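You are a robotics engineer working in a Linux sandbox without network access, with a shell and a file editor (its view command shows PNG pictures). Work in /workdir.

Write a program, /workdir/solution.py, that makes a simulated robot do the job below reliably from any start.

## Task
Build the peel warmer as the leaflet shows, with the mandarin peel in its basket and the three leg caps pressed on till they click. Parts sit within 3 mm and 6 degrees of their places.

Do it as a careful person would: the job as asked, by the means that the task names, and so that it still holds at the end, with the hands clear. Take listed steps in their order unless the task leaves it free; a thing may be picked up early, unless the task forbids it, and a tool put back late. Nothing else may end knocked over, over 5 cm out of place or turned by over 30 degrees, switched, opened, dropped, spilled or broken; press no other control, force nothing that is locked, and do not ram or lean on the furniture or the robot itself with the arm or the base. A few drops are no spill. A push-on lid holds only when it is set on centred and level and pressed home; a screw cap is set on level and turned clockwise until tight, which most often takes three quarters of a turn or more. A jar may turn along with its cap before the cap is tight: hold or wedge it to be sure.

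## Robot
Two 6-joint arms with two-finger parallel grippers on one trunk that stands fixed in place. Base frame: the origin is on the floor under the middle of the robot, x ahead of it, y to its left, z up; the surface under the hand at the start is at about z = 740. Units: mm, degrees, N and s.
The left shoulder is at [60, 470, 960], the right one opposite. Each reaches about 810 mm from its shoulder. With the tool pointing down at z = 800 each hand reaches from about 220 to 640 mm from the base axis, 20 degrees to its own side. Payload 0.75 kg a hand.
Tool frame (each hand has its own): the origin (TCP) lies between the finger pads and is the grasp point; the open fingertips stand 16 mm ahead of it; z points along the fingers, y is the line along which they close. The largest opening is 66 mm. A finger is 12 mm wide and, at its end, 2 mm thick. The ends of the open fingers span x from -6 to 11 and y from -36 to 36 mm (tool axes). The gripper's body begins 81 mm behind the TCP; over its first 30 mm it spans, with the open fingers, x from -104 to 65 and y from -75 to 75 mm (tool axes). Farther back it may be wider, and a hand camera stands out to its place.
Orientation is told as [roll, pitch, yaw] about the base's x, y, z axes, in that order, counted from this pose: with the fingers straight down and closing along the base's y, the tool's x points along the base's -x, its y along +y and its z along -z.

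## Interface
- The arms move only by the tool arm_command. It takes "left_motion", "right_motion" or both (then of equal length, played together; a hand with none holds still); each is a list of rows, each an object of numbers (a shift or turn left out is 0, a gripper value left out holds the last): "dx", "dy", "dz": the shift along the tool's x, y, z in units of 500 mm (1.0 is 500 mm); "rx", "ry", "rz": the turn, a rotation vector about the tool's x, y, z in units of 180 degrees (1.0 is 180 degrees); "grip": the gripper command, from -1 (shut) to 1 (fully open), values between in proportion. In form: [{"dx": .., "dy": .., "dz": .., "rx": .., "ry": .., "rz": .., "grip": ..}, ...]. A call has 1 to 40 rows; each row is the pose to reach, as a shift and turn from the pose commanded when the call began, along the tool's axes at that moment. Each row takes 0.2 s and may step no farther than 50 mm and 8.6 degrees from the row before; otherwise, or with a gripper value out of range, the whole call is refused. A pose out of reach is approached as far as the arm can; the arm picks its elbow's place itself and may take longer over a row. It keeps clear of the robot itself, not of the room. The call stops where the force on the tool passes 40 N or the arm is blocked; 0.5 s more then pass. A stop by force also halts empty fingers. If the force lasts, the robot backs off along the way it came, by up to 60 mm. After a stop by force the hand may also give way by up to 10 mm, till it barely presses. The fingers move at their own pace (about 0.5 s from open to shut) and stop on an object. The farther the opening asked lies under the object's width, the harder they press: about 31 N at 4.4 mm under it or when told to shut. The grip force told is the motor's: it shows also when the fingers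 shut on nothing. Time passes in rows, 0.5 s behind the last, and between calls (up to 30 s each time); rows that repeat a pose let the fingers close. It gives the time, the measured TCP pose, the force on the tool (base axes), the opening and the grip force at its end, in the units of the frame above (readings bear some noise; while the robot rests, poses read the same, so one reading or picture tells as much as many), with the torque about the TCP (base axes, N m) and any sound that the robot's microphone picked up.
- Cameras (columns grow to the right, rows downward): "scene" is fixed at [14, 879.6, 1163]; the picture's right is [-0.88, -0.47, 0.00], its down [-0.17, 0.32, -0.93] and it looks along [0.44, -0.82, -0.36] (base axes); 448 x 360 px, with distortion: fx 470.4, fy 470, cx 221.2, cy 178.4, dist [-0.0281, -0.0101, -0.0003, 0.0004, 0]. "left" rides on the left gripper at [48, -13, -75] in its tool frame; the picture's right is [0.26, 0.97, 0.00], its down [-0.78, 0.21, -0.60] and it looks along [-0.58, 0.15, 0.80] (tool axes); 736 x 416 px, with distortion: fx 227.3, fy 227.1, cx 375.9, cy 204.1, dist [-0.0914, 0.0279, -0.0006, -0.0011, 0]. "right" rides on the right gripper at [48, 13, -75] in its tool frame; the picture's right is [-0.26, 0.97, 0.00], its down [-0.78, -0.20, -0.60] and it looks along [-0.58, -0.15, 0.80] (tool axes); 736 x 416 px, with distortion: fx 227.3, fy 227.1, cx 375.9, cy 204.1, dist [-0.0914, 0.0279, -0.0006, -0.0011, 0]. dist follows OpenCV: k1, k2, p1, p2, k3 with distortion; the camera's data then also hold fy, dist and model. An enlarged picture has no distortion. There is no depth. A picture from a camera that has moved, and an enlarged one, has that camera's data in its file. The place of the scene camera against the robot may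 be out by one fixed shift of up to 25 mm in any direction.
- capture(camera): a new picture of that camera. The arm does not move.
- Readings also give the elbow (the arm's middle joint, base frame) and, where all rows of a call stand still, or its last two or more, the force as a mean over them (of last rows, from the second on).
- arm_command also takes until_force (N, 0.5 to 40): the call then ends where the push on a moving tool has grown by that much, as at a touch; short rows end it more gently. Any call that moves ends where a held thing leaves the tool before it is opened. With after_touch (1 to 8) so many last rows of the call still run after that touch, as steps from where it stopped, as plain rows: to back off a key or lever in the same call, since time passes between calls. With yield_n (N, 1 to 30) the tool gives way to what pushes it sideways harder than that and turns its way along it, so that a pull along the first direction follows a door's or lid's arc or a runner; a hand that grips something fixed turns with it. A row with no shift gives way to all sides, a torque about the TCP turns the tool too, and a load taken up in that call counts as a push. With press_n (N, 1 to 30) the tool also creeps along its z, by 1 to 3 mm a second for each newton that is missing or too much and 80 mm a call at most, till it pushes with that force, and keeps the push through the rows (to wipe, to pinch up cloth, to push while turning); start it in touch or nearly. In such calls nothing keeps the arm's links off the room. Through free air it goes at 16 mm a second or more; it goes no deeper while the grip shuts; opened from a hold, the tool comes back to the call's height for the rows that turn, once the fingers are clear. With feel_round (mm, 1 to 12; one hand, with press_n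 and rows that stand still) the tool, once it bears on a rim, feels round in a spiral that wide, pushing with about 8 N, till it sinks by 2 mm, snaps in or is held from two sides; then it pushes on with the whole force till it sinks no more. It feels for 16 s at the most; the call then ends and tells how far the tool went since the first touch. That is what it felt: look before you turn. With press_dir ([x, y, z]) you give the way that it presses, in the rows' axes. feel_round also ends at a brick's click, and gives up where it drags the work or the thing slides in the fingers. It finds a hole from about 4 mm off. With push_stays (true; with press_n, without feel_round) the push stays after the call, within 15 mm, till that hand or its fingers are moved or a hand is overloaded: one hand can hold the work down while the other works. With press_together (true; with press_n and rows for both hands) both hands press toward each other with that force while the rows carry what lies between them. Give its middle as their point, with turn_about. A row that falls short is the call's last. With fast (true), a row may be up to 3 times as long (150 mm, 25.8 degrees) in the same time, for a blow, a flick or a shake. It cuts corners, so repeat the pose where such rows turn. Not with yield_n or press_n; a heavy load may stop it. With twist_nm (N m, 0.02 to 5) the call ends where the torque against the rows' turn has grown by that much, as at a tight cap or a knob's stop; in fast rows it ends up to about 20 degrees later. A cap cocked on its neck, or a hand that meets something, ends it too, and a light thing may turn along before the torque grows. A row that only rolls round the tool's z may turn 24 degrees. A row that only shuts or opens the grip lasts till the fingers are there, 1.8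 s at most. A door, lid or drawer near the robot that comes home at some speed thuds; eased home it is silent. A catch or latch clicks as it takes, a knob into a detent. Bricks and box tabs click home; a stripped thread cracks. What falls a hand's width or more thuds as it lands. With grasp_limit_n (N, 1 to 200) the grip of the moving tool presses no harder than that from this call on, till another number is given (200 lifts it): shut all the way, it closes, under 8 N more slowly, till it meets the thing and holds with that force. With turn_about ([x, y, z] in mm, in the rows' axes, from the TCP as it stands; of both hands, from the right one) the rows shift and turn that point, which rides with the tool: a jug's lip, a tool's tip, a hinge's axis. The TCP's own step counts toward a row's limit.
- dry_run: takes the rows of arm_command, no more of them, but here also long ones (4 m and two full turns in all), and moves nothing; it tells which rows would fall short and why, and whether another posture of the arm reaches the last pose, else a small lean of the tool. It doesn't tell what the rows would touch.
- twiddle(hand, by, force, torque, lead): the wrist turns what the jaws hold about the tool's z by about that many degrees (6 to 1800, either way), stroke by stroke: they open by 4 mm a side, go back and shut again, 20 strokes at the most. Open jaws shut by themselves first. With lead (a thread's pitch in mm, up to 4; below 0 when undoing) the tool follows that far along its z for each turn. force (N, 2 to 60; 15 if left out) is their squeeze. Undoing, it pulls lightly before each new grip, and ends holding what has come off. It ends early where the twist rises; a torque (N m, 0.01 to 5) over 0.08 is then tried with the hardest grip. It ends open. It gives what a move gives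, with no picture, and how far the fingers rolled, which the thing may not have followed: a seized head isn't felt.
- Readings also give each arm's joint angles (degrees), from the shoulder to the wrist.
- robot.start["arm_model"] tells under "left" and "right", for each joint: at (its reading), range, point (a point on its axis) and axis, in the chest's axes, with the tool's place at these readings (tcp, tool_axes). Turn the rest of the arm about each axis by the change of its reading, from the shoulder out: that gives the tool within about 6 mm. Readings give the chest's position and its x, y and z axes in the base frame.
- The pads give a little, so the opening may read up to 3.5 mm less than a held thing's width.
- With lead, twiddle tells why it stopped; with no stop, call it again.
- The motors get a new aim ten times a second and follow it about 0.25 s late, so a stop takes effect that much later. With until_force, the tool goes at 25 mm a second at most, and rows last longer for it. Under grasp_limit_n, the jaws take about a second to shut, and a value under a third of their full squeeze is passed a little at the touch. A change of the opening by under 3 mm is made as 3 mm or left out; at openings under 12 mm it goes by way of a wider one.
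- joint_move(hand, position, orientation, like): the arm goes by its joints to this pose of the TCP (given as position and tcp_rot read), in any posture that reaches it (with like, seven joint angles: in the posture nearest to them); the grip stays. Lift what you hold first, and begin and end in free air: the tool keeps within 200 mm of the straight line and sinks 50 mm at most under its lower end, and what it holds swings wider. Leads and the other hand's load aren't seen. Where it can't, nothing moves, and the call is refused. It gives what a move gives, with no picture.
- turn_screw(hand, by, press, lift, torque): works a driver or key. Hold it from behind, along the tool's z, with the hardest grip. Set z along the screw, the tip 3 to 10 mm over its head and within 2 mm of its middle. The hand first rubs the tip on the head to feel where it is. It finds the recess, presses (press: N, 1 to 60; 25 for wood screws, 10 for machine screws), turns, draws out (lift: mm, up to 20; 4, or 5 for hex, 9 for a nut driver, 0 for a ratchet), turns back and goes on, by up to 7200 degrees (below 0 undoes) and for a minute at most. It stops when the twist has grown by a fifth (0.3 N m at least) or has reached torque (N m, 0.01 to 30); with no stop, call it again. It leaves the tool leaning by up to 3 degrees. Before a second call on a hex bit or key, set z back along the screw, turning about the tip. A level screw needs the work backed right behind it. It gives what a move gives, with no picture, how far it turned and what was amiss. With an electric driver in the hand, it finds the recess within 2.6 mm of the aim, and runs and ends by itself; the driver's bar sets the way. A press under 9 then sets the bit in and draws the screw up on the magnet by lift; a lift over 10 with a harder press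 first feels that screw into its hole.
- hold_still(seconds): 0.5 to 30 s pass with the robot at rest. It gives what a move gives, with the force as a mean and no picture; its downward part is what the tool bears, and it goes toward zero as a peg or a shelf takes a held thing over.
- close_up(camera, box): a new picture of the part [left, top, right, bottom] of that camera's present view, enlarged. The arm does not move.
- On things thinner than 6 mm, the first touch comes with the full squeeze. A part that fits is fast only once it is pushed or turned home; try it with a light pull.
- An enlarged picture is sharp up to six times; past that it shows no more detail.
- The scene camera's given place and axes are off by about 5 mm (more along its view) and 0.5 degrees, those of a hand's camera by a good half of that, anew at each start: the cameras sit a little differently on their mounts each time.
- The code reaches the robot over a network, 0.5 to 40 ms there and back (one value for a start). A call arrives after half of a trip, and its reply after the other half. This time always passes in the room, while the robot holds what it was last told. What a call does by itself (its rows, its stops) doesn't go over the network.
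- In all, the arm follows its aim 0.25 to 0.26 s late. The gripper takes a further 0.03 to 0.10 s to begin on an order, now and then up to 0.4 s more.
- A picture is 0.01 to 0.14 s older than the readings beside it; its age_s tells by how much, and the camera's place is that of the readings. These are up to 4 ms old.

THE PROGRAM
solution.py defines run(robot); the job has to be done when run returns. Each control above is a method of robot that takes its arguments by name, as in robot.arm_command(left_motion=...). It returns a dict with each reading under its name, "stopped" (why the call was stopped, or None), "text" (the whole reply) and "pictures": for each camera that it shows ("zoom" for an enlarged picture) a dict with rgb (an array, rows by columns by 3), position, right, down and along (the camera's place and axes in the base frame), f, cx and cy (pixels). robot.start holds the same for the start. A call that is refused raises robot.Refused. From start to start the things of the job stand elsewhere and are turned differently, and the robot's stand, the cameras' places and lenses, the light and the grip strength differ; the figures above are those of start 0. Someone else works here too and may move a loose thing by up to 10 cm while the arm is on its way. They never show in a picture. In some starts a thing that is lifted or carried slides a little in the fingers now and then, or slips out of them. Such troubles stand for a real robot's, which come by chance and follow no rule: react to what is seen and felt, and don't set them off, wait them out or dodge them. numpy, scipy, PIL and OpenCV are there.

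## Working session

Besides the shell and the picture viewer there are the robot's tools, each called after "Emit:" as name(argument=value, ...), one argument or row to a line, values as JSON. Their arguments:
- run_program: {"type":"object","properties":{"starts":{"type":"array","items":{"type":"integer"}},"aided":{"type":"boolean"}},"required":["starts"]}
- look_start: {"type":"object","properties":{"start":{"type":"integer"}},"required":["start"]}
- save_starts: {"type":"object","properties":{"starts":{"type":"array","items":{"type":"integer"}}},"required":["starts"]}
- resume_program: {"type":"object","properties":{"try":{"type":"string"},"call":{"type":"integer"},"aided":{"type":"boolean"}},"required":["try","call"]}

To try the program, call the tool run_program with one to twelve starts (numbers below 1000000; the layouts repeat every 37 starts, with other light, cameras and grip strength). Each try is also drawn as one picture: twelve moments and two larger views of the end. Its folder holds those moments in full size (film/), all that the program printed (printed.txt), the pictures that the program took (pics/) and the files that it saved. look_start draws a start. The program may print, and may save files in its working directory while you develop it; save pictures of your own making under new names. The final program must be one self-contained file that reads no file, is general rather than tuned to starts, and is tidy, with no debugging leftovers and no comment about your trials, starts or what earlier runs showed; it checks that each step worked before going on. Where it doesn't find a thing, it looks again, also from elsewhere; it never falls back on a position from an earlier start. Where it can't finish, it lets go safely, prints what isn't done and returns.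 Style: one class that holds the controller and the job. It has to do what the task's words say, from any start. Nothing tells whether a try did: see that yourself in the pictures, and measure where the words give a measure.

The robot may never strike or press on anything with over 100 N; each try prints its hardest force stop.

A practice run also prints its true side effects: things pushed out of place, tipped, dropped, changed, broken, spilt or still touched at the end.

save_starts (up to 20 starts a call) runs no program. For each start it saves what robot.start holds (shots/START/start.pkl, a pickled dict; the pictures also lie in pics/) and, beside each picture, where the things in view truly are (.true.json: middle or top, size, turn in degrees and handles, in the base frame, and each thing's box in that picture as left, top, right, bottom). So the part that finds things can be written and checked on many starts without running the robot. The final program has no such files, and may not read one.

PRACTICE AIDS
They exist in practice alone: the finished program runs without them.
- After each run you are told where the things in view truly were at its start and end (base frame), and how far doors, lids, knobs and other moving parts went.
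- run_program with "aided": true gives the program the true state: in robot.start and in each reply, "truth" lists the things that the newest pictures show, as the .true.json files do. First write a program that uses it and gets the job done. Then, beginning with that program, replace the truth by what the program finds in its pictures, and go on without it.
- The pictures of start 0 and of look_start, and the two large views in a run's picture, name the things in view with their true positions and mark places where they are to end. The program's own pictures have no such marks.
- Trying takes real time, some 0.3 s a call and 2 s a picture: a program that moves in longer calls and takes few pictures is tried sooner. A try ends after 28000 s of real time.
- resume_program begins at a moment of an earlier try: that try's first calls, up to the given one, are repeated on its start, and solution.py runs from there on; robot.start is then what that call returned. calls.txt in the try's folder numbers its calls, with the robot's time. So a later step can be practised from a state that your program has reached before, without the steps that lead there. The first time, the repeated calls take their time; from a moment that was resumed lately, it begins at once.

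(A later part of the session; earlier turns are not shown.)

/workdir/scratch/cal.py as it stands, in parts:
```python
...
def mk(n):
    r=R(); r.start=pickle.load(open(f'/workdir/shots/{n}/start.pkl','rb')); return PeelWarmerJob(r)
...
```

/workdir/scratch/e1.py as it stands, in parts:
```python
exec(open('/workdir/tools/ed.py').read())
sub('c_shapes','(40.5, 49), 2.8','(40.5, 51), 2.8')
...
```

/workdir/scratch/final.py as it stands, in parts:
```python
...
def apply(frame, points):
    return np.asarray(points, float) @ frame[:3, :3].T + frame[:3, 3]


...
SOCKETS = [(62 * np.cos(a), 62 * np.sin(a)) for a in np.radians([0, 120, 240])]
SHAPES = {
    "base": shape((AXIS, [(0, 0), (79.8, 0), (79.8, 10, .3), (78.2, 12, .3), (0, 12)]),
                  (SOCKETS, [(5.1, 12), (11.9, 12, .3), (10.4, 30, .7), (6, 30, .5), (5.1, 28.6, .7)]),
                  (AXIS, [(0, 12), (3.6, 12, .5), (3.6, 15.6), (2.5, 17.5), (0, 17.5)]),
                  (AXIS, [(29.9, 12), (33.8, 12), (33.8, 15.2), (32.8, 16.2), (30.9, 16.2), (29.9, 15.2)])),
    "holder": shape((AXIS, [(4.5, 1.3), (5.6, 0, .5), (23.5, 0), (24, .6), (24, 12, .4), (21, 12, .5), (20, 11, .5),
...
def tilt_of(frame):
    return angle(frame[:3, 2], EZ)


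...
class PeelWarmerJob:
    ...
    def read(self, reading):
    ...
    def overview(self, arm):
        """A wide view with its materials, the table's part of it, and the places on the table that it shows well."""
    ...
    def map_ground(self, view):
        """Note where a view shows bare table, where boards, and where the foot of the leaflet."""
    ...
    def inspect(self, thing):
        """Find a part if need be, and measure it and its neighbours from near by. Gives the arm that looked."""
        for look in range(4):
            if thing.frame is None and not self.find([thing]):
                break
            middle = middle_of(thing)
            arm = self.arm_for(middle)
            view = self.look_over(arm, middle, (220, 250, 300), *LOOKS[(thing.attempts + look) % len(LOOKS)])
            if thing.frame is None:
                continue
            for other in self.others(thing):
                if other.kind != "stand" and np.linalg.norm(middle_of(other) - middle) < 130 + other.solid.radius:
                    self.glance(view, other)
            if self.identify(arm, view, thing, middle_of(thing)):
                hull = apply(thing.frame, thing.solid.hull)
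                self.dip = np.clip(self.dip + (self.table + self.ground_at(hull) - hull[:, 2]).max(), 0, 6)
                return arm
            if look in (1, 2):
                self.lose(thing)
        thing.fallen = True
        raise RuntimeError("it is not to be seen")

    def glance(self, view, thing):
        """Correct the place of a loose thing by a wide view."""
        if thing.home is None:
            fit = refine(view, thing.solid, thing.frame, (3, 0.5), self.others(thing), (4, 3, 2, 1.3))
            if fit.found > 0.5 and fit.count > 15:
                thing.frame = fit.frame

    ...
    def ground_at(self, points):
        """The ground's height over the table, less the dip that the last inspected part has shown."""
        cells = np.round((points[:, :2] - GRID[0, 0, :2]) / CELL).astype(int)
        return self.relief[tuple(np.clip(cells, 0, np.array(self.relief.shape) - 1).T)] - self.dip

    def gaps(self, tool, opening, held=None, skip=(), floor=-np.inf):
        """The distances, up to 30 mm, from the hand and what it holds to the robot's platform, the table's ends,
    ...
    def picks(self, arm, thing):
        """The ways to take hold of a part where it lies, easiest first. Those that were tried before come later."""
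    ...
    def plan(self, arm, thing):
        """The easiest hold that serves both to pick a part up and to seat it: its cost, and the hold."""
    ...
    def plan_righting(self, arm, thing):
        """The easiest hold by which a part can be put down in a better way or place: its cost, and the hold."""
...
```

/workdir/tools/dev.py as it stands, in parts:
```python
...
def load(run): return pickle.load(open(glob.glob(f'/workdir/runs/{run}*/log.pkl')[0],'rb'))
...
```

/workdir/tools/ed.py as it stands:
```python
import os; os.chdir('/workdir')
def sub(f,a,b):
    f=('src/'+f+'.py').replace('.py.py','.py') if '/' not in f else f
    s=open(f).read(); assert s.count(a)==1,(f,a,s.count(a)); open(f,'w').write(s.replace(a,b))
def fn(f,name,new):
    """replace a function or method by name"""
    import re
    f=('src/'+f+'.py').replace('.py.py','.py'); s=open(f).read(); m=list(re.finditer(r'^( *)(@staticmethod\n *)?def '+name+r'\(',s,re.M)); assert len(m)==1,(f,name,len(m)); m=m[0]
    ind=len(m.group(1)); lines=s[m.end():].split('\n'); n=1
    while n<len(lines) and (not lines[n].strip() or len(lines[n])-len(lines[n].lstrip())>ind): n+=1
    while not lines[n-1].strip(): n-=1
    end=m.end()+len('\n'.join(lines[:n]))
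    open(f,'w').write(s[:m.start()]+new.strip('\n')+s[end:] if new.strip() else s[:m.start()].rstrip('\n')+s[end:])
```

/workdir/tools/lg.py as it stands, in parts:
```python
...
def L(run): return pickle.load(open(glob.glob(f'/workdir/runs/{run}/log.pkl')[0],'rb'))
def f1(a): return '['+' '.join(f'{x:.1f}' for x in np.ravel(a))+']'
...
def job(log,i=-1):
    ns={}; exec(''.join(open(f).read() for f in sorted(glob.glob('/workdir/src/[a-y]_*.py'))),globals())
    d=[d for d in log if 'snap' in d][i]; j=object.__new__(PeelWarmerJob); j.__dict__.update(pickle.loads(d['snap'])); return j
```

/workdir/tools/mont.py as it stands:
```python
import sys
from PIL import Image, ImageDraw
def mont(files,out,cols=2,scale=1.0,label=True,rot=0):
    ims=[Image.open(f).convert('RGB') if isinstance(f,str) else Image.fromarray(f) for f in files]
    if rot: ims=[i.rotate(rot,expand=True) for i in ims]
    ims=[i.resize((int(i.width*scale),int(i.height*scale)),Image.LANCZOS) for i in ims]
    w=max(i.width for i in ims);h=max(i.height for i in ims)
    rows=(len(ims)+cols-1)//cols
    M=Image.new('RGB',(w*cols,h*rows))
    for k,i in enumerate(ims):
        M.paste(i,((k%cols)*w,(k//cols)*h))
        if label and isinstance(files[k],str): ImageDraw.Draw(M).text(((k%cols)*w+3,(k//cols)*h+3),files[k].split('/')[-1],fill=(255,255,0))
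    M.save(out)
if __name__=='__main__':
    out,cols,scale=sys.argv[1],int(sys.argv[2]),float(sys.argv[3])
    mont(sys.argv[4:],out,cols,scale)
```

```bash
cd /workdir; cat scratch/feas.py; cat > /tmp/a.py <<'EOF'
import json,glob
for n in range(37):
    T={}
    for p in glob.glob(f'/workdir/shots/{n}/pics/*.true.json')+glob.glob(f'/workdir/shots/{n}/*.true.json'):
        for t in json.load(open(p))['things']: T[(t['name'],tuple(t['centre']))]=t
    s=[f"{t['name']} tilt{t['tilt']} z{t['foot_top_z'][0]:.0f}" for t in T.values() if (t['tilt']>3 or t['foot_top_z'][0]<745) and 'base' not in t['name'] and 'board' not in t['name']]
    if s: print(n,s)
EOF
python3 /tmp/a.py
```

```text
exec(open('/workdir/tools/lg.py').read())
log=L('049_start61'); j=job(log,0)
keep=[t for t in j.parts]
for kind,hand in (('cap','right'),('peel','right'),('lid','right'),('chimney','left'),('holder','left')):
    arm=j.arms[hand]; sg=np.sign(arm.shoulder[1]); arm.held=None
    for t in j.parts[1:]: t.frame=None; t.home=None
    t=[t for t in j.parts if t.kind==kind][0]; t.tried=[]; j.stands=[]
    if kind=='cap': t.place=SOCKETS[0]
    for o in j.parts:
        if o is t: break
        if o.kind in('leg','cap'): o.place=SOCKETS[[p for p in j.parts if p.kind==o.kind].index(o) if 0 else sum(1 for p in j.parts[:[id(x) for x in j.parts].index(id(o))] if p.kind==o.kind)]
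        o.home=pose([*o.place,o.seat]) if o is not j.base else o.home
    j.move_base(j.base.frame)
    print(kind)
    for x in (250,290):
        row=[]
        for y in (100,200,280,360,450):
            t.frame=pose([x,y*sg,j.table+8])
            c,h=j.plan(arm,t)
            try:
                opts=[o for o in j.viewpoints(arm,middle_of(t),(220,250,300),leans=range(-30,51,10)) if j.clearance(arm,o.tool)>=28]
            except Exception as e: opts=[]
            if h is None: row.append(f'  none      v{len(opts):3d}'); continue
            sw=max(-306*np.sin(q[1])*abs(np.sin(q[0])) for q in (joints_for(arm,backed(t.frame@h,b)) for b in (0,60)))
            row.append(f'{c:5.1f} sw{sw:4.0f} v{len(opts):3d}')
        print(' ',x,' | '.join(row))
1 ['mandarin peel tilt20 z738']
2 ['steeping basket tilt10 z736', 'leg cap tilt89 z736']
3 ['tealight holder tilt14 z740']
4 ['tealight holder tilt15 z738', 'leg cap tilt0 z740']
5 ['tealight holder tilt14 z740', 'glass chimney tilt15 z737', 'leg cap tilt180 z740']
6 ['tealight tilt26 z739', 'steeping basket tilt11 z735']
7 ['glass chimney tilt15 z737', 'leg cap tilt87 z737', 'leg cap tilt116 z734']
8 ['steeping basket tilt14 z733', 'leg cap tilt22 z739']
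9 ['tealight holder tilt17 z737', 'mandarin peel tilt23 z736']
10 ['tealight tilt27 z740', 'steeping basket tilt13 z735']
12 ['tealight holder tilt16 z737', 'tealight tilt22 z739']
14 ['tealight holder tilt14 z738', 'tealight tilt23 z737']
15 ['tealight tilt22 z737']
16 ['copper lid tilt11 z737']
17 ['tealight holder tilt15 z739', 'leg cap tilt89 z736']
19 ['steeping basket tilt14 z735']
20 ['glass chimney tilt13 z739']
21 ['steeping basket tilt11 z734']
22 ['tealight tilt24 z737', 'steeping basket tilt0 z740']
23 ['copper lid tilt11 z739', 'leg cap tilt90 z738']
25 ['tealight holder tilt14 z738', 'mandarin peel tilt27 z735']
26 ['tealight holder tilt14 z739', 'glass chimney tilt14 z737']
27 ['tealight holder tilt19 z738', 'mandarin peel tilt21 z738']
28 ['steeping basket tilt0 z740']
29 ['leg cap tilt90 z738', 'leg cap tilt89 z736']
30 ['leg cap tilt87 z739']
32 ['tealight tilt19 z740', 'glass chimney tilt13 z737']
33 ['copper lid tilt10 z738']
34 ['mandarin peel tilt22 z739']
35 ['steeping basket tilt11 z737']
36 ['steeping basket tilt11 z734']
```

```bash
cd /workdir; cat tools/hooks.py tools/dev.py; ls runs/*/log.pkl | sed 's/runs.//; s/.log.pkl//' | tr '\n' ' '; nproc; free -g
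```

```text
import pickle, time, io
class Spy:
    """development only: logs every call"""
    def __init__(s,robot): s._r=robot; s.log=[]; s.start=robot.start; s.Refused=robot.Refused; s.tag=''; s.job=None; s.stack=[]
    def __getattr__(s,n):
        f=getattr(s._r,n)
        def g(**k):
            r=f(**k)
            d={a:b for a,b in r.items() if a not in('text','pictures') and not a.startswith('chest')}
            d['pictures']={c:{a:(cv2.imencode('.jpg',b[...,::-1],[1,96,cv2.IMWRITE_JPEG_SAMPLING_FACTOR,cv2.IMWRITE_JPEG_SAMPLING_FACTOR_444])[1] if a=='rgb' else b) for a,b in p.items()} for c,p in r.get('pictures',{}).items()}
            d.update(call=n,args={a:b for a,b in k.items() if 'motion' not in a},tag=s.tag,stack=s.stack,text=None); s.log.append(d); s.last=r
            return r
        return g
    def note(s,**k): s.log[-1].update(k)
    def save(s): pickle.dump(s.log,open('log.pkl','wb'))

def spy(robot):
    r=Spy(robot); SPY.append(r); j=PeelWarmerJob(r); photo,send=j.photo,j.send
    def ph(arm,*a,**k):
        v=photo(arm,*a,**k); r.note(h=arm.hand,cam=v.frame.copy(),tool=tool_at(arm,v.q),q=v.q,op=arm.width,table=j.table,
            asm=[(t.kind,t.home) for t in j.parts if t.home is not None],things=[(t.kind,None if t.frame is None else t.frame.copy()) for t in j.things],held=arm.held and (arm.held.kind,arm.held.grip.copy())); return v
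    def se(arm,*a,**k):
        q0=arm.q; aim0=arm.aim; o=send(arm,*a,**k); r.note(h=arm.hand,aim=arm.aim,aims=[aim0]+list(a[0]),sendargs=(a[1:],k),q=arm.q,q0=q0,tool=tool_at(arm,arm.q),way=arm.way.copy()); return o
    j.photo,j.send=ph,se
    def wrap(name,note):
        f=getattr(j,name)
        def g(*a,**k):
            n=len(r.log); old=r.stack; r.stack=old+[name]
            try: o=f(*a,**k)
            finally: r.stack=old
            note(o,*a,**k); return o
        setattr(j,name,g)
    def tr(o,arm,thing,*a,**k): r.note(track=(thing.kind,o,thing.frame.copy(),None if thing.grip is None else thing.grip.copy(),LAST[0].found,LAST[0].count,thing is arm.held))
    def st(o,arm,tool,point=PAD*EZ,slack=1,push=0): r.note(steer=(o,apply(tool,point),push))
    wrap('track',tr); wrap('steer',st)
    for n in('inspect','pick','put_on','lower','press','let_go','settle','recover','survey','find','centre','travel','slide','grip_at','put_down','press_cap','peel_is_in','find_base_again'): wrap(n,lambda *a,**k:0)
    m=j.mount
    def mo(thing): r.tag=thing.kind+(str(SOCKETS.index(thing.place)) if thing.place in SOCKETS else ''); return m(thing)
    gc=j.get_clear
    def snap():
        keep=('arms','dip','table','ground','relief','span','leaflet','parts','base','stands')
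        n=sum('snap' in d for d in r.log)
        if n<8: r.note(snap=pickle.dumps({k:getattr(j,k) for k in keep}))
        return gc()
    j.get_clear=snap
    j.mount=mo
    return r,j
_rec=recognise
def recognise(view,kind,middle,*a,**k):
    f=_rec(view,kind,middle,*a,**k); SPY[0].note(rec=(kind,middle,f and (f.frame,f.found,f.count))); return f
SPY=[]

_ref=refine; LAST=[None]
def refine(*a,**k):
    LAST[0]=_ref(*a,**k); return LAST[0]
import sys,pickle,time,glob,os
sys.path.insert(0,'/workdir/tools')
from mont import mont
for f in ('a_geom','b_vis','c_shapes','c_tint','d_grip','d_kin'):
    if os.path.exists(f'/workdir/src/{f}.py'): exec(open(f'/workdir/src/{f}.py').read())
np.set_printoptions(precision=2,suppress=True,linewidth=200)
def camframe(p):
    return pose(p['position'],Rotation.from_matrix(np.array([p['right'],p['down'],p['along']]).T).as_matrix())
def draw(view,items,scale=1,others=()):
    im=cv2.resize(view.rgb,None,fx=scale,fy=scale,interpolation=cv2.INTER_CUBIC)
    for it in items:
        s,T=it[:2]; col=it[2] if len(it)>2 else (0,255,0)
        sc=view.f/np.linalg.norm(T[:3,3]-view.frame[:3,3])
        P,_,w=visible_edges(view,s,T,5/sc/scale,others)
        for (u,v),k in zip((project(view,apply(T,P))[0]+.5)*scale-.5,w):
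            cv2.circle(im,(int(u*16),int(v*16)),10,col if k==1 else (255,255,0),-1,cv2.LINE_AA,4)
    return im
def hough(fits,places,rr,zz,step=0.1,nphi=72,power=1.0):
    R,Z=np.meshgrid(np.arange(*rr,step),np.arange(*zz,step)[::-1]); acc=np.zeros(R.shape); cnt=np.zeros(R.shape)+1e-9
    for v,T in fits:
        gx,gy=(cv2.Sobel(v.tone,cv2.CV_32F,*d,scale=.25) for d in((1,0),(0,1)))
        G=np.dstack([(gx*gx).sum(2),(gx*gy).sum(2),(gy*gy).sum(2)])
        for ox,oy in places:
            for ph in np.linspace(0,2*np.pi,nphi,endpoint=False)+np.random.rand():
                o=np.array([np.cos(ph),np.sin(ph),0]); P=apply(T,R[...,None]*o+Z[...,None]*EZ+[ox,oy,0])
                px=project(v,P)[0]; t=T[:3,:3]@np.array([-o[1],o[0],0])
                a=unit(project(v,P[::10,::10].reshape(-1,3).mean(0)+.1*t)[0]-project(v,P[::10,::10].reshape(-1,3).mean(0))[0]); n=np.array([a[1],-a[0]])
                g=sample(G,px); s=g[...,0]*n[0]**2+2*g[...,1]*n[0]*n[1]+g[...,2]*n[1]**2; tot=g[...,0]+g[...,2]+1e-9
                m=inside(v,px); s=np.maximum(s,0); acc+=m*(s/tot)**3*np.minimum(np.sqrt(s),.25)**power; cnt+=m
    return acc/cnt,rr,zz,step
def hshow(H,zoom=2,prof=None):
    A,rr,zz,step=H; A=(A-A.min())/(np.percentile(A,99.9)-A.min()); im=cv2.applyColorMap((np.clip(A,0,1)**.8*255).astype(np.uint8),cv2.COLORMAP_INFERNO)[...,::-1]
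    im=np.ascontiguousarray(cv2.resize(im,None,fx=zoom,fy=zoom)); k=zoom/step; X=lambda r:int((r-rr[0])*k+zoom/2); Y=lambda z:int((zz[1]-step-z)*k+zoom/2)
    for r in range(int(np.ceil(rr[0])),int(rr[1])+1):
        cv2.line(im,(X(r),0),(X(r),8 if r%5 else 16),(255,255,255),1)
        if r%5==0: cv2.putText(im,str(r),(X(r)+2,26),0,.4,(255,255,255),1)
    for z in range(int(np.ceil(zz[0])),int(zz[1])+1):
        cv2.line(im,(0,Y(z)),(8 if z%5 else 16,Y(z)),(255,255,255),1)
        if z%5==0: cv2.putText(im,str(z),(18,Y(z)+4),0,.4,(255,255,255),1)
    if prof is not None: cv2.polylines(im,[np.array([(X(p[0]),Y(p[1])) for p in prof])],True,(0,255,0),1)
    return im
def hpeaks(H,n=8):
    from scipy.ndimage import maximum_filter
    A,rr,zz,step=H; m=(A==maximum_filter(A,int(.7/step)|1)); i,j=np.nonzero(m); o=np.argsort(-A[i,j])[:n]
    return [(round(rr[0]+j[k]*step,1),round(zz[1]-step-i[k]*step,1),int(100*A[i[k],j[k]]/A.max())) for k in o]
def fitgeom(make,x0,data,sig=None,iters=4,clear=False,others=lambda T:(),blur=(2,1.3,1)):
    """jointly refine outline numbers x and the poses in data=[(view,T)]"""
    x=np.array(x0,float); data=[list(d) for d in data]; n=len(x); sig=np.full(n,1.0) if sig is None else np.array(sig,float)
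    from scipy.spatial import cKDTree
    for it in range(iters):
        S=make(x); H=np.diag(1/sig**2); g=(np.array(x0)-x)/sig**2; fs=[]
        SS=[make(x+0.05*np.eye(n)[k]) for k in range(n)]
        for d in data:
            v=d[0]; r=refine([v],S,d[1],(10,10),others(d[1]),blur=blur); T=d[1]=r.frame; fs.append(r.found)
            sc=v.f/np.linalg.norm(T[:3,3]-v.frame[:3,3]); P,t,w=visible_edges(v,S,T,5/sc,others(T)); W=apply(T,P)
            px,nr=edge_normals(v,W,t@T[:3,:3].T); off,st=edge_peaks(v,px,nr,7); s=2.0 if it<iters/2 else 1.2
            m=st*np.exp(-.5*(off/s)**2); tot=m.sum(1); tr=w*tot/(tot+.25)/(4*s)**2; gap=(m*off).sum(1)/(tot+1e-9)
            A=twist_rows(v,W,T[:3,3],nr); B=np.zeros((len(P),n))
            P0,t0,_=outline(S,T,v.frame[:3,3],5/sc)
            for k in range(n):
                Pk,tk,_=outline(SS[k],T,v.frame[:3,3],5/sc); dd,j=cKDTree(Pk).query(P,k=1)
                Q=Pk[j]+tk[j]*((P-Pk[j])*tk[j]).sum(1)[:,None]
                rad=np.linalg.norm(Q-P,axis=1)
                e=((project(v,apply(T,Q))[0]-px)*nr).sum(1)/0.05
                B[:,k]=np.where((np.abs(e)<2.5*sc)&(rad<.6),e,0)
            AA=A.T@(A*tr[:,None])+np.diag([1e-2]*3+[10]*3); AB=A.T@(B*tr[:,None]); Ai=np.linalg.inv(AA)
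            H+=B.T@(B*tr[:,None])-AB.T@Ai@AB; g+=B.T@(tr*gap)-AB.T@Ai@(A.T@(tr*gap))
        x+=np.clip(np.linalg.solve(H,g)*1.3,-.6,.6)
    print('found',np.round(fs,2)); print('x',x); print('sd',np.sqrt(np.diag(np.linalg.inv(H))))
    return x,data

def load(run): return pickle.load(open(glob.glob(f'/workdir/runs/{run}*/log.pkl')[0],'rb'))
def vw(d,cam=None):
    p=dict(list(d['pictures'].values())[0])
    if p['rgb'].ndim<3: p['rgb']=cv2.imdecode(p['rgb'],1)[...,::-1]
    v=make_view(p,d.get('cam',camframe(p)) if cam is None else cam); v.d=d; return v
def line(im,v,P,col=(0,255,0),s=1):
    p=(project(v,np.array(P,float))[0]+.5)*s-.5
    cv2.polylines(im,[np.round(p*16).astype(np.int32)],False,col,1,cv2.LINE_AA,4)
def rect(v,T,U,V,ur,vr,px=4,grid=10,o=(0,0,0),gam=.6):
    """rectify onto plane through o spanned by U,V in frame T; V grows upward"""
    u,w=np.meshgrid(np.arange(*ur,1/px),np.arange(*vr,1/px)[::-1])
    P=apply(T,u[...,None]*U+w[...,None]*V+o); p=project(v,P)[0].astype(np.float32)
    im=cv2.remap(v.rgb,p[...,0],p[...,1],cv2.INTER_CUBIC); im=np.ascontiguousarray((255*(im/255)**gam).astype(np.uint8)); ov=im.copy()
    for a in range(int(np.ceil(ur[0]/grid))*grid,int(ur[1])+1,grid):
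        x=int(round((a-ur[0])*px)); cv2.line(ov,(x,0),(x,9999),(255,0,0) if a==0 else (0,255,255),1)
    for a in range(int(np.ceil(vr[0]/grid))*grid,int(vr[1])+1,grid):
        y=int(round((vr[1]-a)*px-1)); cv2.line(ov,(0,y),(9999,y),(255,0,0) if a==0 else (0,255,255),1)
    im=cv2.addWeighted(im,.7,ov,.3,0)
    for a in range(int(np.ceil(ur[0]/grid/2))*grid*2,int(ur[1])+1,grid*2): cv2.putText(im,str(a),(int((a-ur[0])*px)-8,10),0,.36,(255,255,0),1)
    for a in range(int(np.ceil(vr[0]/grid))*grid,int(vr[1])+1,grid): cv2.putText(im,str(a),(0,int((vr[1]-a)*px)+3),0,.36,(255,255,0),1)
    return im
def fitprof(expr,vals,data,clear=False,iters=5,sig=.7,**k):
    names=list(vals); make=lambda x:eval('shape('+expr+')',globals(),dict(zip(names,x)))
    import io,contextlib
    with contextlib.redirect_stdout(io.StringIO()) as f: x,data=fitgeom(make,list(vals.values()),data,sig=[sig]*len(names),iters=iters,clear=clear,**k)
    o=f.getvalue().split('\n'); print(o[0],' '.join(f'{n}={a:.2f}' for n,a in zip(names,x))); print('   ',o[2])
    print('    pose dev',np.array([twist_to(data[0][1],T)[:3] for v,T in data]).std(0),[round(angle(T[:3,2],EZ),1) for v,T in data],'z',np.mean([T[2,3] for v,T in data]).round(2))
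    return make(x),data
def plot(series,w=700,h=260,title=''):
    im=np.full((h,w,3),255,np.uint8); X=np.concatenate([s[0] for s in series]); Y=np.concatenate([s[1] for s in series])
    x0,x1,y0,y1=X.min(),X.max(),Y.min(),Y.max(); cols=[(200,0,0),(0,130,0),(0,0,220),(200,120,0),(150,0,150),(0,150,150)]
    for k,(x,y) in enumerate(series):
        p=np.c_[30+(np.array(x)-x0)/(x1-x0+1e-9)*(w-40),h-15-(np.array(y)-y0)/(y1-y0+1e-9)*(h-30)].astype(np.int32)
        cv2.polylines(im,[p],False,cols[k%6],1,cv2.LINE_AA)
        for q in p: cv2.circle(im,tuple(map(int,q)),2,cols[k%6],-1)
    cv2.putText(im,f'{title} x {x0:.2f}..{x1:.2f} y {y0:.2f}..{y1:.2f}',(5,12),0,.45,(0,0,0),1); return im
009_start22 010_start0 011_start0 012_start22 013_start22 014_start11 014_start17 014_start2 014_start23 014_start27 014_start29 014_start30 014_start36 014_start4 014_start5 014_start6 014_start7 015_start29 015_start5 016_start22 016_start9 017_start9 018_start9 019_start22 019_start9 022_start22 022_start9 023_start1 023_start22 023_start3 023_start9 024_start17 024_start2 024_start23 024_start29 024_start5 024_start7 025_start23 025_start29 026_start17 026_start23 026_start29 026_start7 027_start29 027_start30 028_start0 028_start10 028_start11 028_start12 028_start13 028_start14 028_start15 028_start23 028_start4 028_start6 032_start16 032_start19 032_start20 032_start24 032_start26 032_start27 032_start28 032_start7 032_start8 033_start16 033_start18 033_start21 033_start31 033_start32 033_start33 033_start34 033_start35 035_start36 036_start36 037_start36 038_start37 038_start39 038_start40 038_start41 038_start42 038_start43 038_start44 038_start45 038_start62 038_start73 040_start48 040_start58 046_start39 046_start48 050_start25 052_start25 052_start62 052_start8 2
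               total        used        free      shared  buff/cache   available
Mem:               3           0           3           0           0           3
Swap:              0           0           0
```

```bash
cd /workdir; cat > scratch/dip.py <<'EOF'
__name__='x'
exec(open('/workdir/scratch/cal.py').read())
from multiprocessing import get_context
def one(path):
    run=path.split('/')[-2]; n=int(run.split('start')[1])
    log=pickle.load(open(path,'rb')); j=mk(n%37); out=[]; rec=None
    for i,d in enumerate(log):
        st=d.get('stack',[])
        if d['call']=='capture' and 'survey' in st and 'cam' in d:
            arm=j.arms[d['h']]; j.table=d['table']; j.base.frame=[f for k,f in d['things'] if k=='base'][0]
            j.photo=lambda *a,d=d:vw(d)
            j.map_ground(j.overview(arm))
        if 'rec' in d and st[-1:]==['inspect'] and d['rec'][2]: rec=d
        if rec is not None and st[-2:]==['pick','grip_at']:
            d0,rec=rec,None; kind,_,(frame,*_)=d0['rec']
            j.stands=[Record(kind='stand',solid=SHAPES['stand'],frame=f) for k,f in d0['things'] if k=='stand']
            for t in j.parts: t.frame=t.home=None; t.tried=[]
            for k,f in d0['things']:
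                if k!='stand': next(t for t in j.parts if t.kind==k and t.frame is None).frame=f
            for k,h in d0['asm']:
                t=min((t for t in j.parts if t.kind==k and t.frame is not None),key=lambda t:np.linalg.norm((t.frame-j.base.frame@h)[:3,3])); t.home=h
            c=[t for t in j.parts if t.kind==kind and t.home is None]
            thing=min(c,key=lambda t:1e3 if t.frame is None else np.linalg.norm((t.frame-frame)[:3,3])); thing.frame=thing.origin=frame
            if kind in('leg','cap'): thing.place=SOCKETS[int(d0['tag'][-1])]
            hull=apply(frame,thing.solid.hull); j.dip=0; ground=j.table+j.ground_at(hull)
            A,B=(ground-hull[:,2]).max(),ground.min()-hull[:,2].min()
            old,new=np.clip(A,0,6),np.clip(min(A,B,key=abs),0,6)
            if old-new<0.8: 
                out.append(('same',kind,A)); continue
            res=[]
            for dip in (old,new):
                j.dip=dip
                c,h=min((j.plan(a,thing) for a in j.arms.values()),key=lambda o:o[0])
                if h is None: c=100+min(j.plan_righting(a,thing)[0] for a in j.arms.values())
                res.append(c)
            grip=[]
            for e in log[i:]:
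                if e['stack'][:2]!=['pick','grip_at']: break
                grip.append(e)
            h=d['h'] if 'h' in d else None; last=[e for e in grip if 'steer' in e]
            g=fz=np.nan
            if last:
                h=last[-1]['h']; j.dip=new; g=min(j.gaps(last[-1]['tool'],w,skip=[thing])[2] for w in (thing.width,thing.width+2*thing.gap))
                fz=max(e[h+'_ft_force'][2] for e in grip[-4:])
            out.append(('diff',f"{run} {kind} tilt{tilt_of(frame):.0f} A{A:.1f} B{B:.1f} cost old {res[0]:.1f} new {res[1]:.1f} gap {g:.1f} Fz {fz:.0f} {'STOP' if any(e.get('stopped') for e in grip) else ''}"))
    return out
import __main__; __main__.one=one; one.__module__='__main__'
paths={}
for p in sorted(glob.glob('/workdir/runs/0[2345]*/log.pkl')):
    if p.split('/')[-2]>='028' and '050' not in p: paths[p.split('start')[1]]=p
same=[]
with get_context('fork').Pool(2) as p:
    for o in p.imap(one,sorted(paths.values())):
        for s in o:
            if s[0]=='diff': print(s[1],flush=True)
            else: same.append(s[2])
print(np.percentile(same,[1,5,25,50,75,95,99]))
EOF
timeout 570 python3 scratch/dip.py 2>&1 | tail -120
```

```text
028_start10 basket tilt13 A7.7 B-0.3 cost old 5.3 new 5.3 gap 30.0 Fz 4 
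028_start12 holder tilt16 A2.5 B-0.4 cost old 4.5 new 4.8 gap 10.7 Fz 3 
028_start14 holder tilt14 A2.5 B-0.1 cost old 4.7 new 5.1 gap 8.6 Fz 4 
028_start14 tealight tilt24 A1.7 B0.8 cost old 4.9 new 4.9 gap 9.4 Fz 3 
028_start4 holder tilt15 A1.5 B-0.5 cost old 6.0 new 6.1 gap 8.0 Fz 6 
028_start6 basket tilt11 A10.2 B2.2 cost old 3.9 new 3.9 gap 30.0 Fz 4 
032_start19 basket tilt14 A9.1 B1.1 cost old 3.4 new 3.4 gap 30.0 Fz 2 
032_start27 holder tilt19 A2.0 B-0.1 cost old 5.4 new 5.8 gap 7.6 Fz 3 
032_start28 basket tilt0 A6.1 B-1.9 cost old 3.9 new 3.9 gap 30.0 Fz 3 
032_start7 chimney tilt15 A3.9 B2.9 cost old 5.7 new 5.7 gap 30.0 Fz 5 
033_start21 basket tilt11 A8.2 B0.2 cost old 4.8 new 4.8 gap 30.0 Fz 2 
033_start34 pot tilt2 A4.4 B-3.6 cost old 3.2 new 3.2 gap 30.0 Fz 2 
033_start35 basket tilt10 A7.2 B-0.8 cost old 5.9 new 5.9 gap 30.0 Fz 2 
038_start40 holder tilt14 A1.3 B-0.6 cost old 5.9 new 6.0 gap 12.3 Fz 4 
038_start41 holder tilt15 A1.8 B-0.1 cost old 5.9 new 6.3 gap 5.5 Fz 2 
038_start42 holder tilt14 A3.0 B-0.7 cost old 4.4 new 4.7 gap 11.3 Fz 4 
038_start43 basket tilt11 A10.5 B2.5 cost old 3.8 new 3.8 gap 30.0 Fz 2 
038_start44 chimney tilt15 A3.3 B2.2 cost old 5.8 new 5.8 gap 30.0 Fz 1 
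038_start45 cap tilt22 A3.8 B0.5 cost old 5.5 new 8.7 gap -0.2 Fz 5 
038_start45 basket tilt13 A8.6 B0.6 cost old 3.4 new 3.4 gap 30.0 Fz 4 
038_start73 basket tilt11 A10.5 B2.5 cost old 3.8 new 3.8 gap 30.0 Fz 3 
040_start58 basket tilt11 A8.3 B0.3 cost old 4.8 new 4.8 gap 30.0 Fz 2 
046_start39 basket tilt10 A9.6 B1.6 cost old 3.8 new 3.8 gap 30.0 Fz 3 
052_start25 holder tilt14 A2.5 B-0.2 cost old 4.9 new 5.2 gap 6.6 Fz 8 
052_start62 holder tilt14 A2.4 B0.2 cost old 4.9 new 5.3 gap 7.0 Fz 5 
052_start8 cap tilt21 A4.2 B0.7 cost old 5.6 new 8.8 gap 0.3 Fz 10 STOP
052_start8 basket tilt13 A8.3 B0.3 cost old 3.3 new 3.3 gap 30.0 Fz 2 
[-9.08 -7.53 -0.51  0.6   1.91  4.98  8.19]
```

```bash
cd /workdir; cat > /tmp/e.py <<'EOF'
exec(open('/workdir/tools/ed.py').read())
sub('f_look','''                hull = apply(thing.frame, thing.solid.hull)
                self.dip = np.clip(self.dip + (self.table + self.ground_at(hull) - hull[:, 2]).max(), 0, 6)
''','''                self.gauge_dip(thing)
''')
sub('f_look','''    def glance(self, view, thing):''','''    def gauge_dip(self, thing):
        """Note how much lower than on the map the ground seems under a part, which may be over a board's edge."""
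        hull = apply(thing.frame, thing.solid.hull)
        ground, heights = self.table + self.dip + self.ground_at(hull), hull[:, 2]
        self.dip = np.clip(min((ground - heights).max(), ground.min() - heights.min(), key=abs), 0, 6)

    def glance(self, view, thing):''')
EOF
python3 /tmp/e.py
cat > /tmp/a.py <<'EOF'
exec(open('/workdir/tools/lg.py').read())
log=L('052_start8')
j=job(log,0)
cap=min([t for t in j.parts if t.kind=='cap' and t.frame is not None],key=lambda t:t.frame[0,3]); cap.frame=log[450]['rec'][2][0]; cap.tried=[]
j.gauge_dip(cap); print(j.dip)
arm=j.arms['right']
for o in j.picks(arm,cap)[:14]:
    t=cap.frame@o.hold; print(o.lean,o.azimuth,round(o.cost,1),f1(j.gaps(t,32,skip=[cap])[2:3]),f1(j.gaps(t,18,skip=[cap])[2:3]), f1(t[:3,1]))
c,h=j.plan(arm,cap); t=cap.frame@h; print(c,f1(j.gaps(t,32,skip=[cap])[2:3]),f1(j.gaps(t,18,skip=[cap])[2:3]), f1(t[:3,1]),f1(t[:3,2]))
EOF
python3 /tmp/a.py
```

```text
0.677813448985944
-20 135 5.7 [0.7] [-0.5] [-0.4 0.9 0.3]
20 315 6.4 [0.7] [-0.5] [0.4 -0.9 -0.3]
-10 135 7.1 [0.7] [-0.2] [-0.4 0.9 0.3]
8.890319831657964 [0.7] [-0.5] [0.4 -0.9 -0.3] [-0.2 0.2 -1.0]
```

```bash
cd /workdir; cat > /tmp/e.py <<'EOF'
exec(open('/workdir/tools/ed.py').read())
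sub('f_look','''                self.gauge_dip(thing)
''','''                hull = apply(thing.frame, thing.solid.hull)
                self.dip = np.clip(self.dip + (self.table + self.ground_at(hull) - hull[:, 2]).max(), 0, 6)
''')
fn('f_look','gauge_dip','')
EOF
python3 /tmp/e.py; python3 tools/final.py solution.py; diff solution.py scratch/final.py && echo same; diff solution.py scratch/solution_048.py | head -150; cp solution.py scratch/solution_053.py; cp -r src scratch/src_053
```

```text
1920 lines
same
26d25
< REVERSIBLE = ("chimney", "peel")  # parts that are the same either way up
572,574c571,572
<         return [(spins, 0.5)] + ([(tipped(90, 72), 3), (tipped(8, 8) + tipped(18, 18), 5)] if fallen else [])
<     side = {"basket": tipped(69, 30), "pot": tipped(77, 30)}.get(kind, tipped(90, 18))
<     over = [(side, 4), (tipped(180, 1), 1)] if fallen or kind == "cap" else []
---
>         return [(spins, 0.5)] + ([(tipped(90, 72), 3)] if fallen else [])
>     over = [(tipped(90, 18), 4), (tipped(180, 1), 1)] if fallen or kind == "cap" else []
615,618c613
<     best = max(resting, key=merit, default=None)
<     if best and kind in REVERSIBLE and best.frame[:3, 2] @ (eye - middle) < 0:
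<         best.frame = best.frame @ end_for_end
<     return best
---
>     return max(resting, key=merit, default=None)
802c797
<     """How awkward a posture is; infinite past the joints' ends. An elbow that swings out behind may meet a wall."""
---
>     """How awkward a posture is; infinite past the joints' ends."""
806d800
<     swing = -np.sin(q[1]) * abs(np.sin(q[0]))
808,809c802
<         + (roll / 90) ** 2 + (max(0, spin - 120) / 25) ** 2 + (max(0, pitch - 105) / 8) ** 2 \
<         + (max(0, swing - 0.22) / 0.025) ** 2
---
>         + (roll / 90) ** 2 + (max(0, spin - 120) / 25) ** 2 + (max(0, pitch - 105) / 8) ** 2
836c829
<     if lying and kind != "leg" and not radius:
---
>     if lying and kind != "leg":
1296,1308c1289,1290
<     def spot_base(self, arm, point, distance):
<         """Look for the base round a point of the table. Gives the view and the fit, if it is there."""
<         self.go_look(arm, self.viewpoints(arm, point, (distance,)), lambda o: o.strain + 5 * o.sight[2])
<         self.base.frame = None
<         for place in self.candidates(self.overview(arm), self.base):
<             view = self.photo(arm, place, 130)
<             fit = recognise(view, "base", place, 30, depths=(0.92, 0.96, 1, 1.04, 1.08))
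<             if fit is not None and fit.found > FOUND:
<                 return view, fit
<         return None, None
< 
<     def find_base(self, arm, distance):
<         """Look for the base before the arm's errors are known. Look straight at it if the view cuts it off."""
---
>     def find_base(self, arm):
>         """Look for the base before the arm's errors are known. Gives the view and the fit."""
1310,1314c1292,1299
<             view, fit = self.spot_base(arm, np.array([x, y, self.table]), distance)
<             if fit and not inside(view, project(view, apply(fit.frame, self.base.solid.hull))[0]).all():
<                 view, fit = self.spot_base(arm, np.r_[fit.frame[:2, 3], self.table], distance)
<             if fit:
<                 return view, fit
---
>             point = np.array([x, y, self.table])
>             self.go_look(arm, self.viewpoints(arm, point, (380,)), lambda o: o.strain + 5 * o.sight[2])
>             self.base.frame = None
>             for place in self.candidates(self.overview(arm), self.base):
>                 view = self.photo(arm, place, 130)
>                 fit = recognise(view, "base", place, 30, depths=(0.92, 0.96, 1, 1.04, 1.08))
>                 if fit is not None and fit.found > FOUND:
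>                     return view, fit
1317c1302
<     def calibrate(self, arm, distance):
---
>     def calibrate(self, arm):
1319c1304
<         view, fit = self.find_base(arm, distance)
---
>         view, fit = self.find_base(arm)
1353,1354c1338,1339
<         for distance in (380, 340, 400, 360, 320):
<             if all(self.calibrate(arm, distance) for arm in self.arms.values()):
---
>         for _ in range(4):
>             if all(self.calibrate(arm) for arm in self.arms.values()):
1763,1764c1748
<         """Get a hand clear after a setback, putting down what it still holds. A leg that drops over its stand is
<         looked for there first."""
---
>         """Get a hand clear after a setback, putting down what it still holds."""
1768,1770c1752
<             if thing.kind == "leg" and np.linalg.norm((thing.frame - thing.origin)[:3, 3]) < 45:
<                 thing.frame = thing.origin
<             elif not self.is_near_seat(thing):
---
>             if not self.is_near_seat(thing):
```

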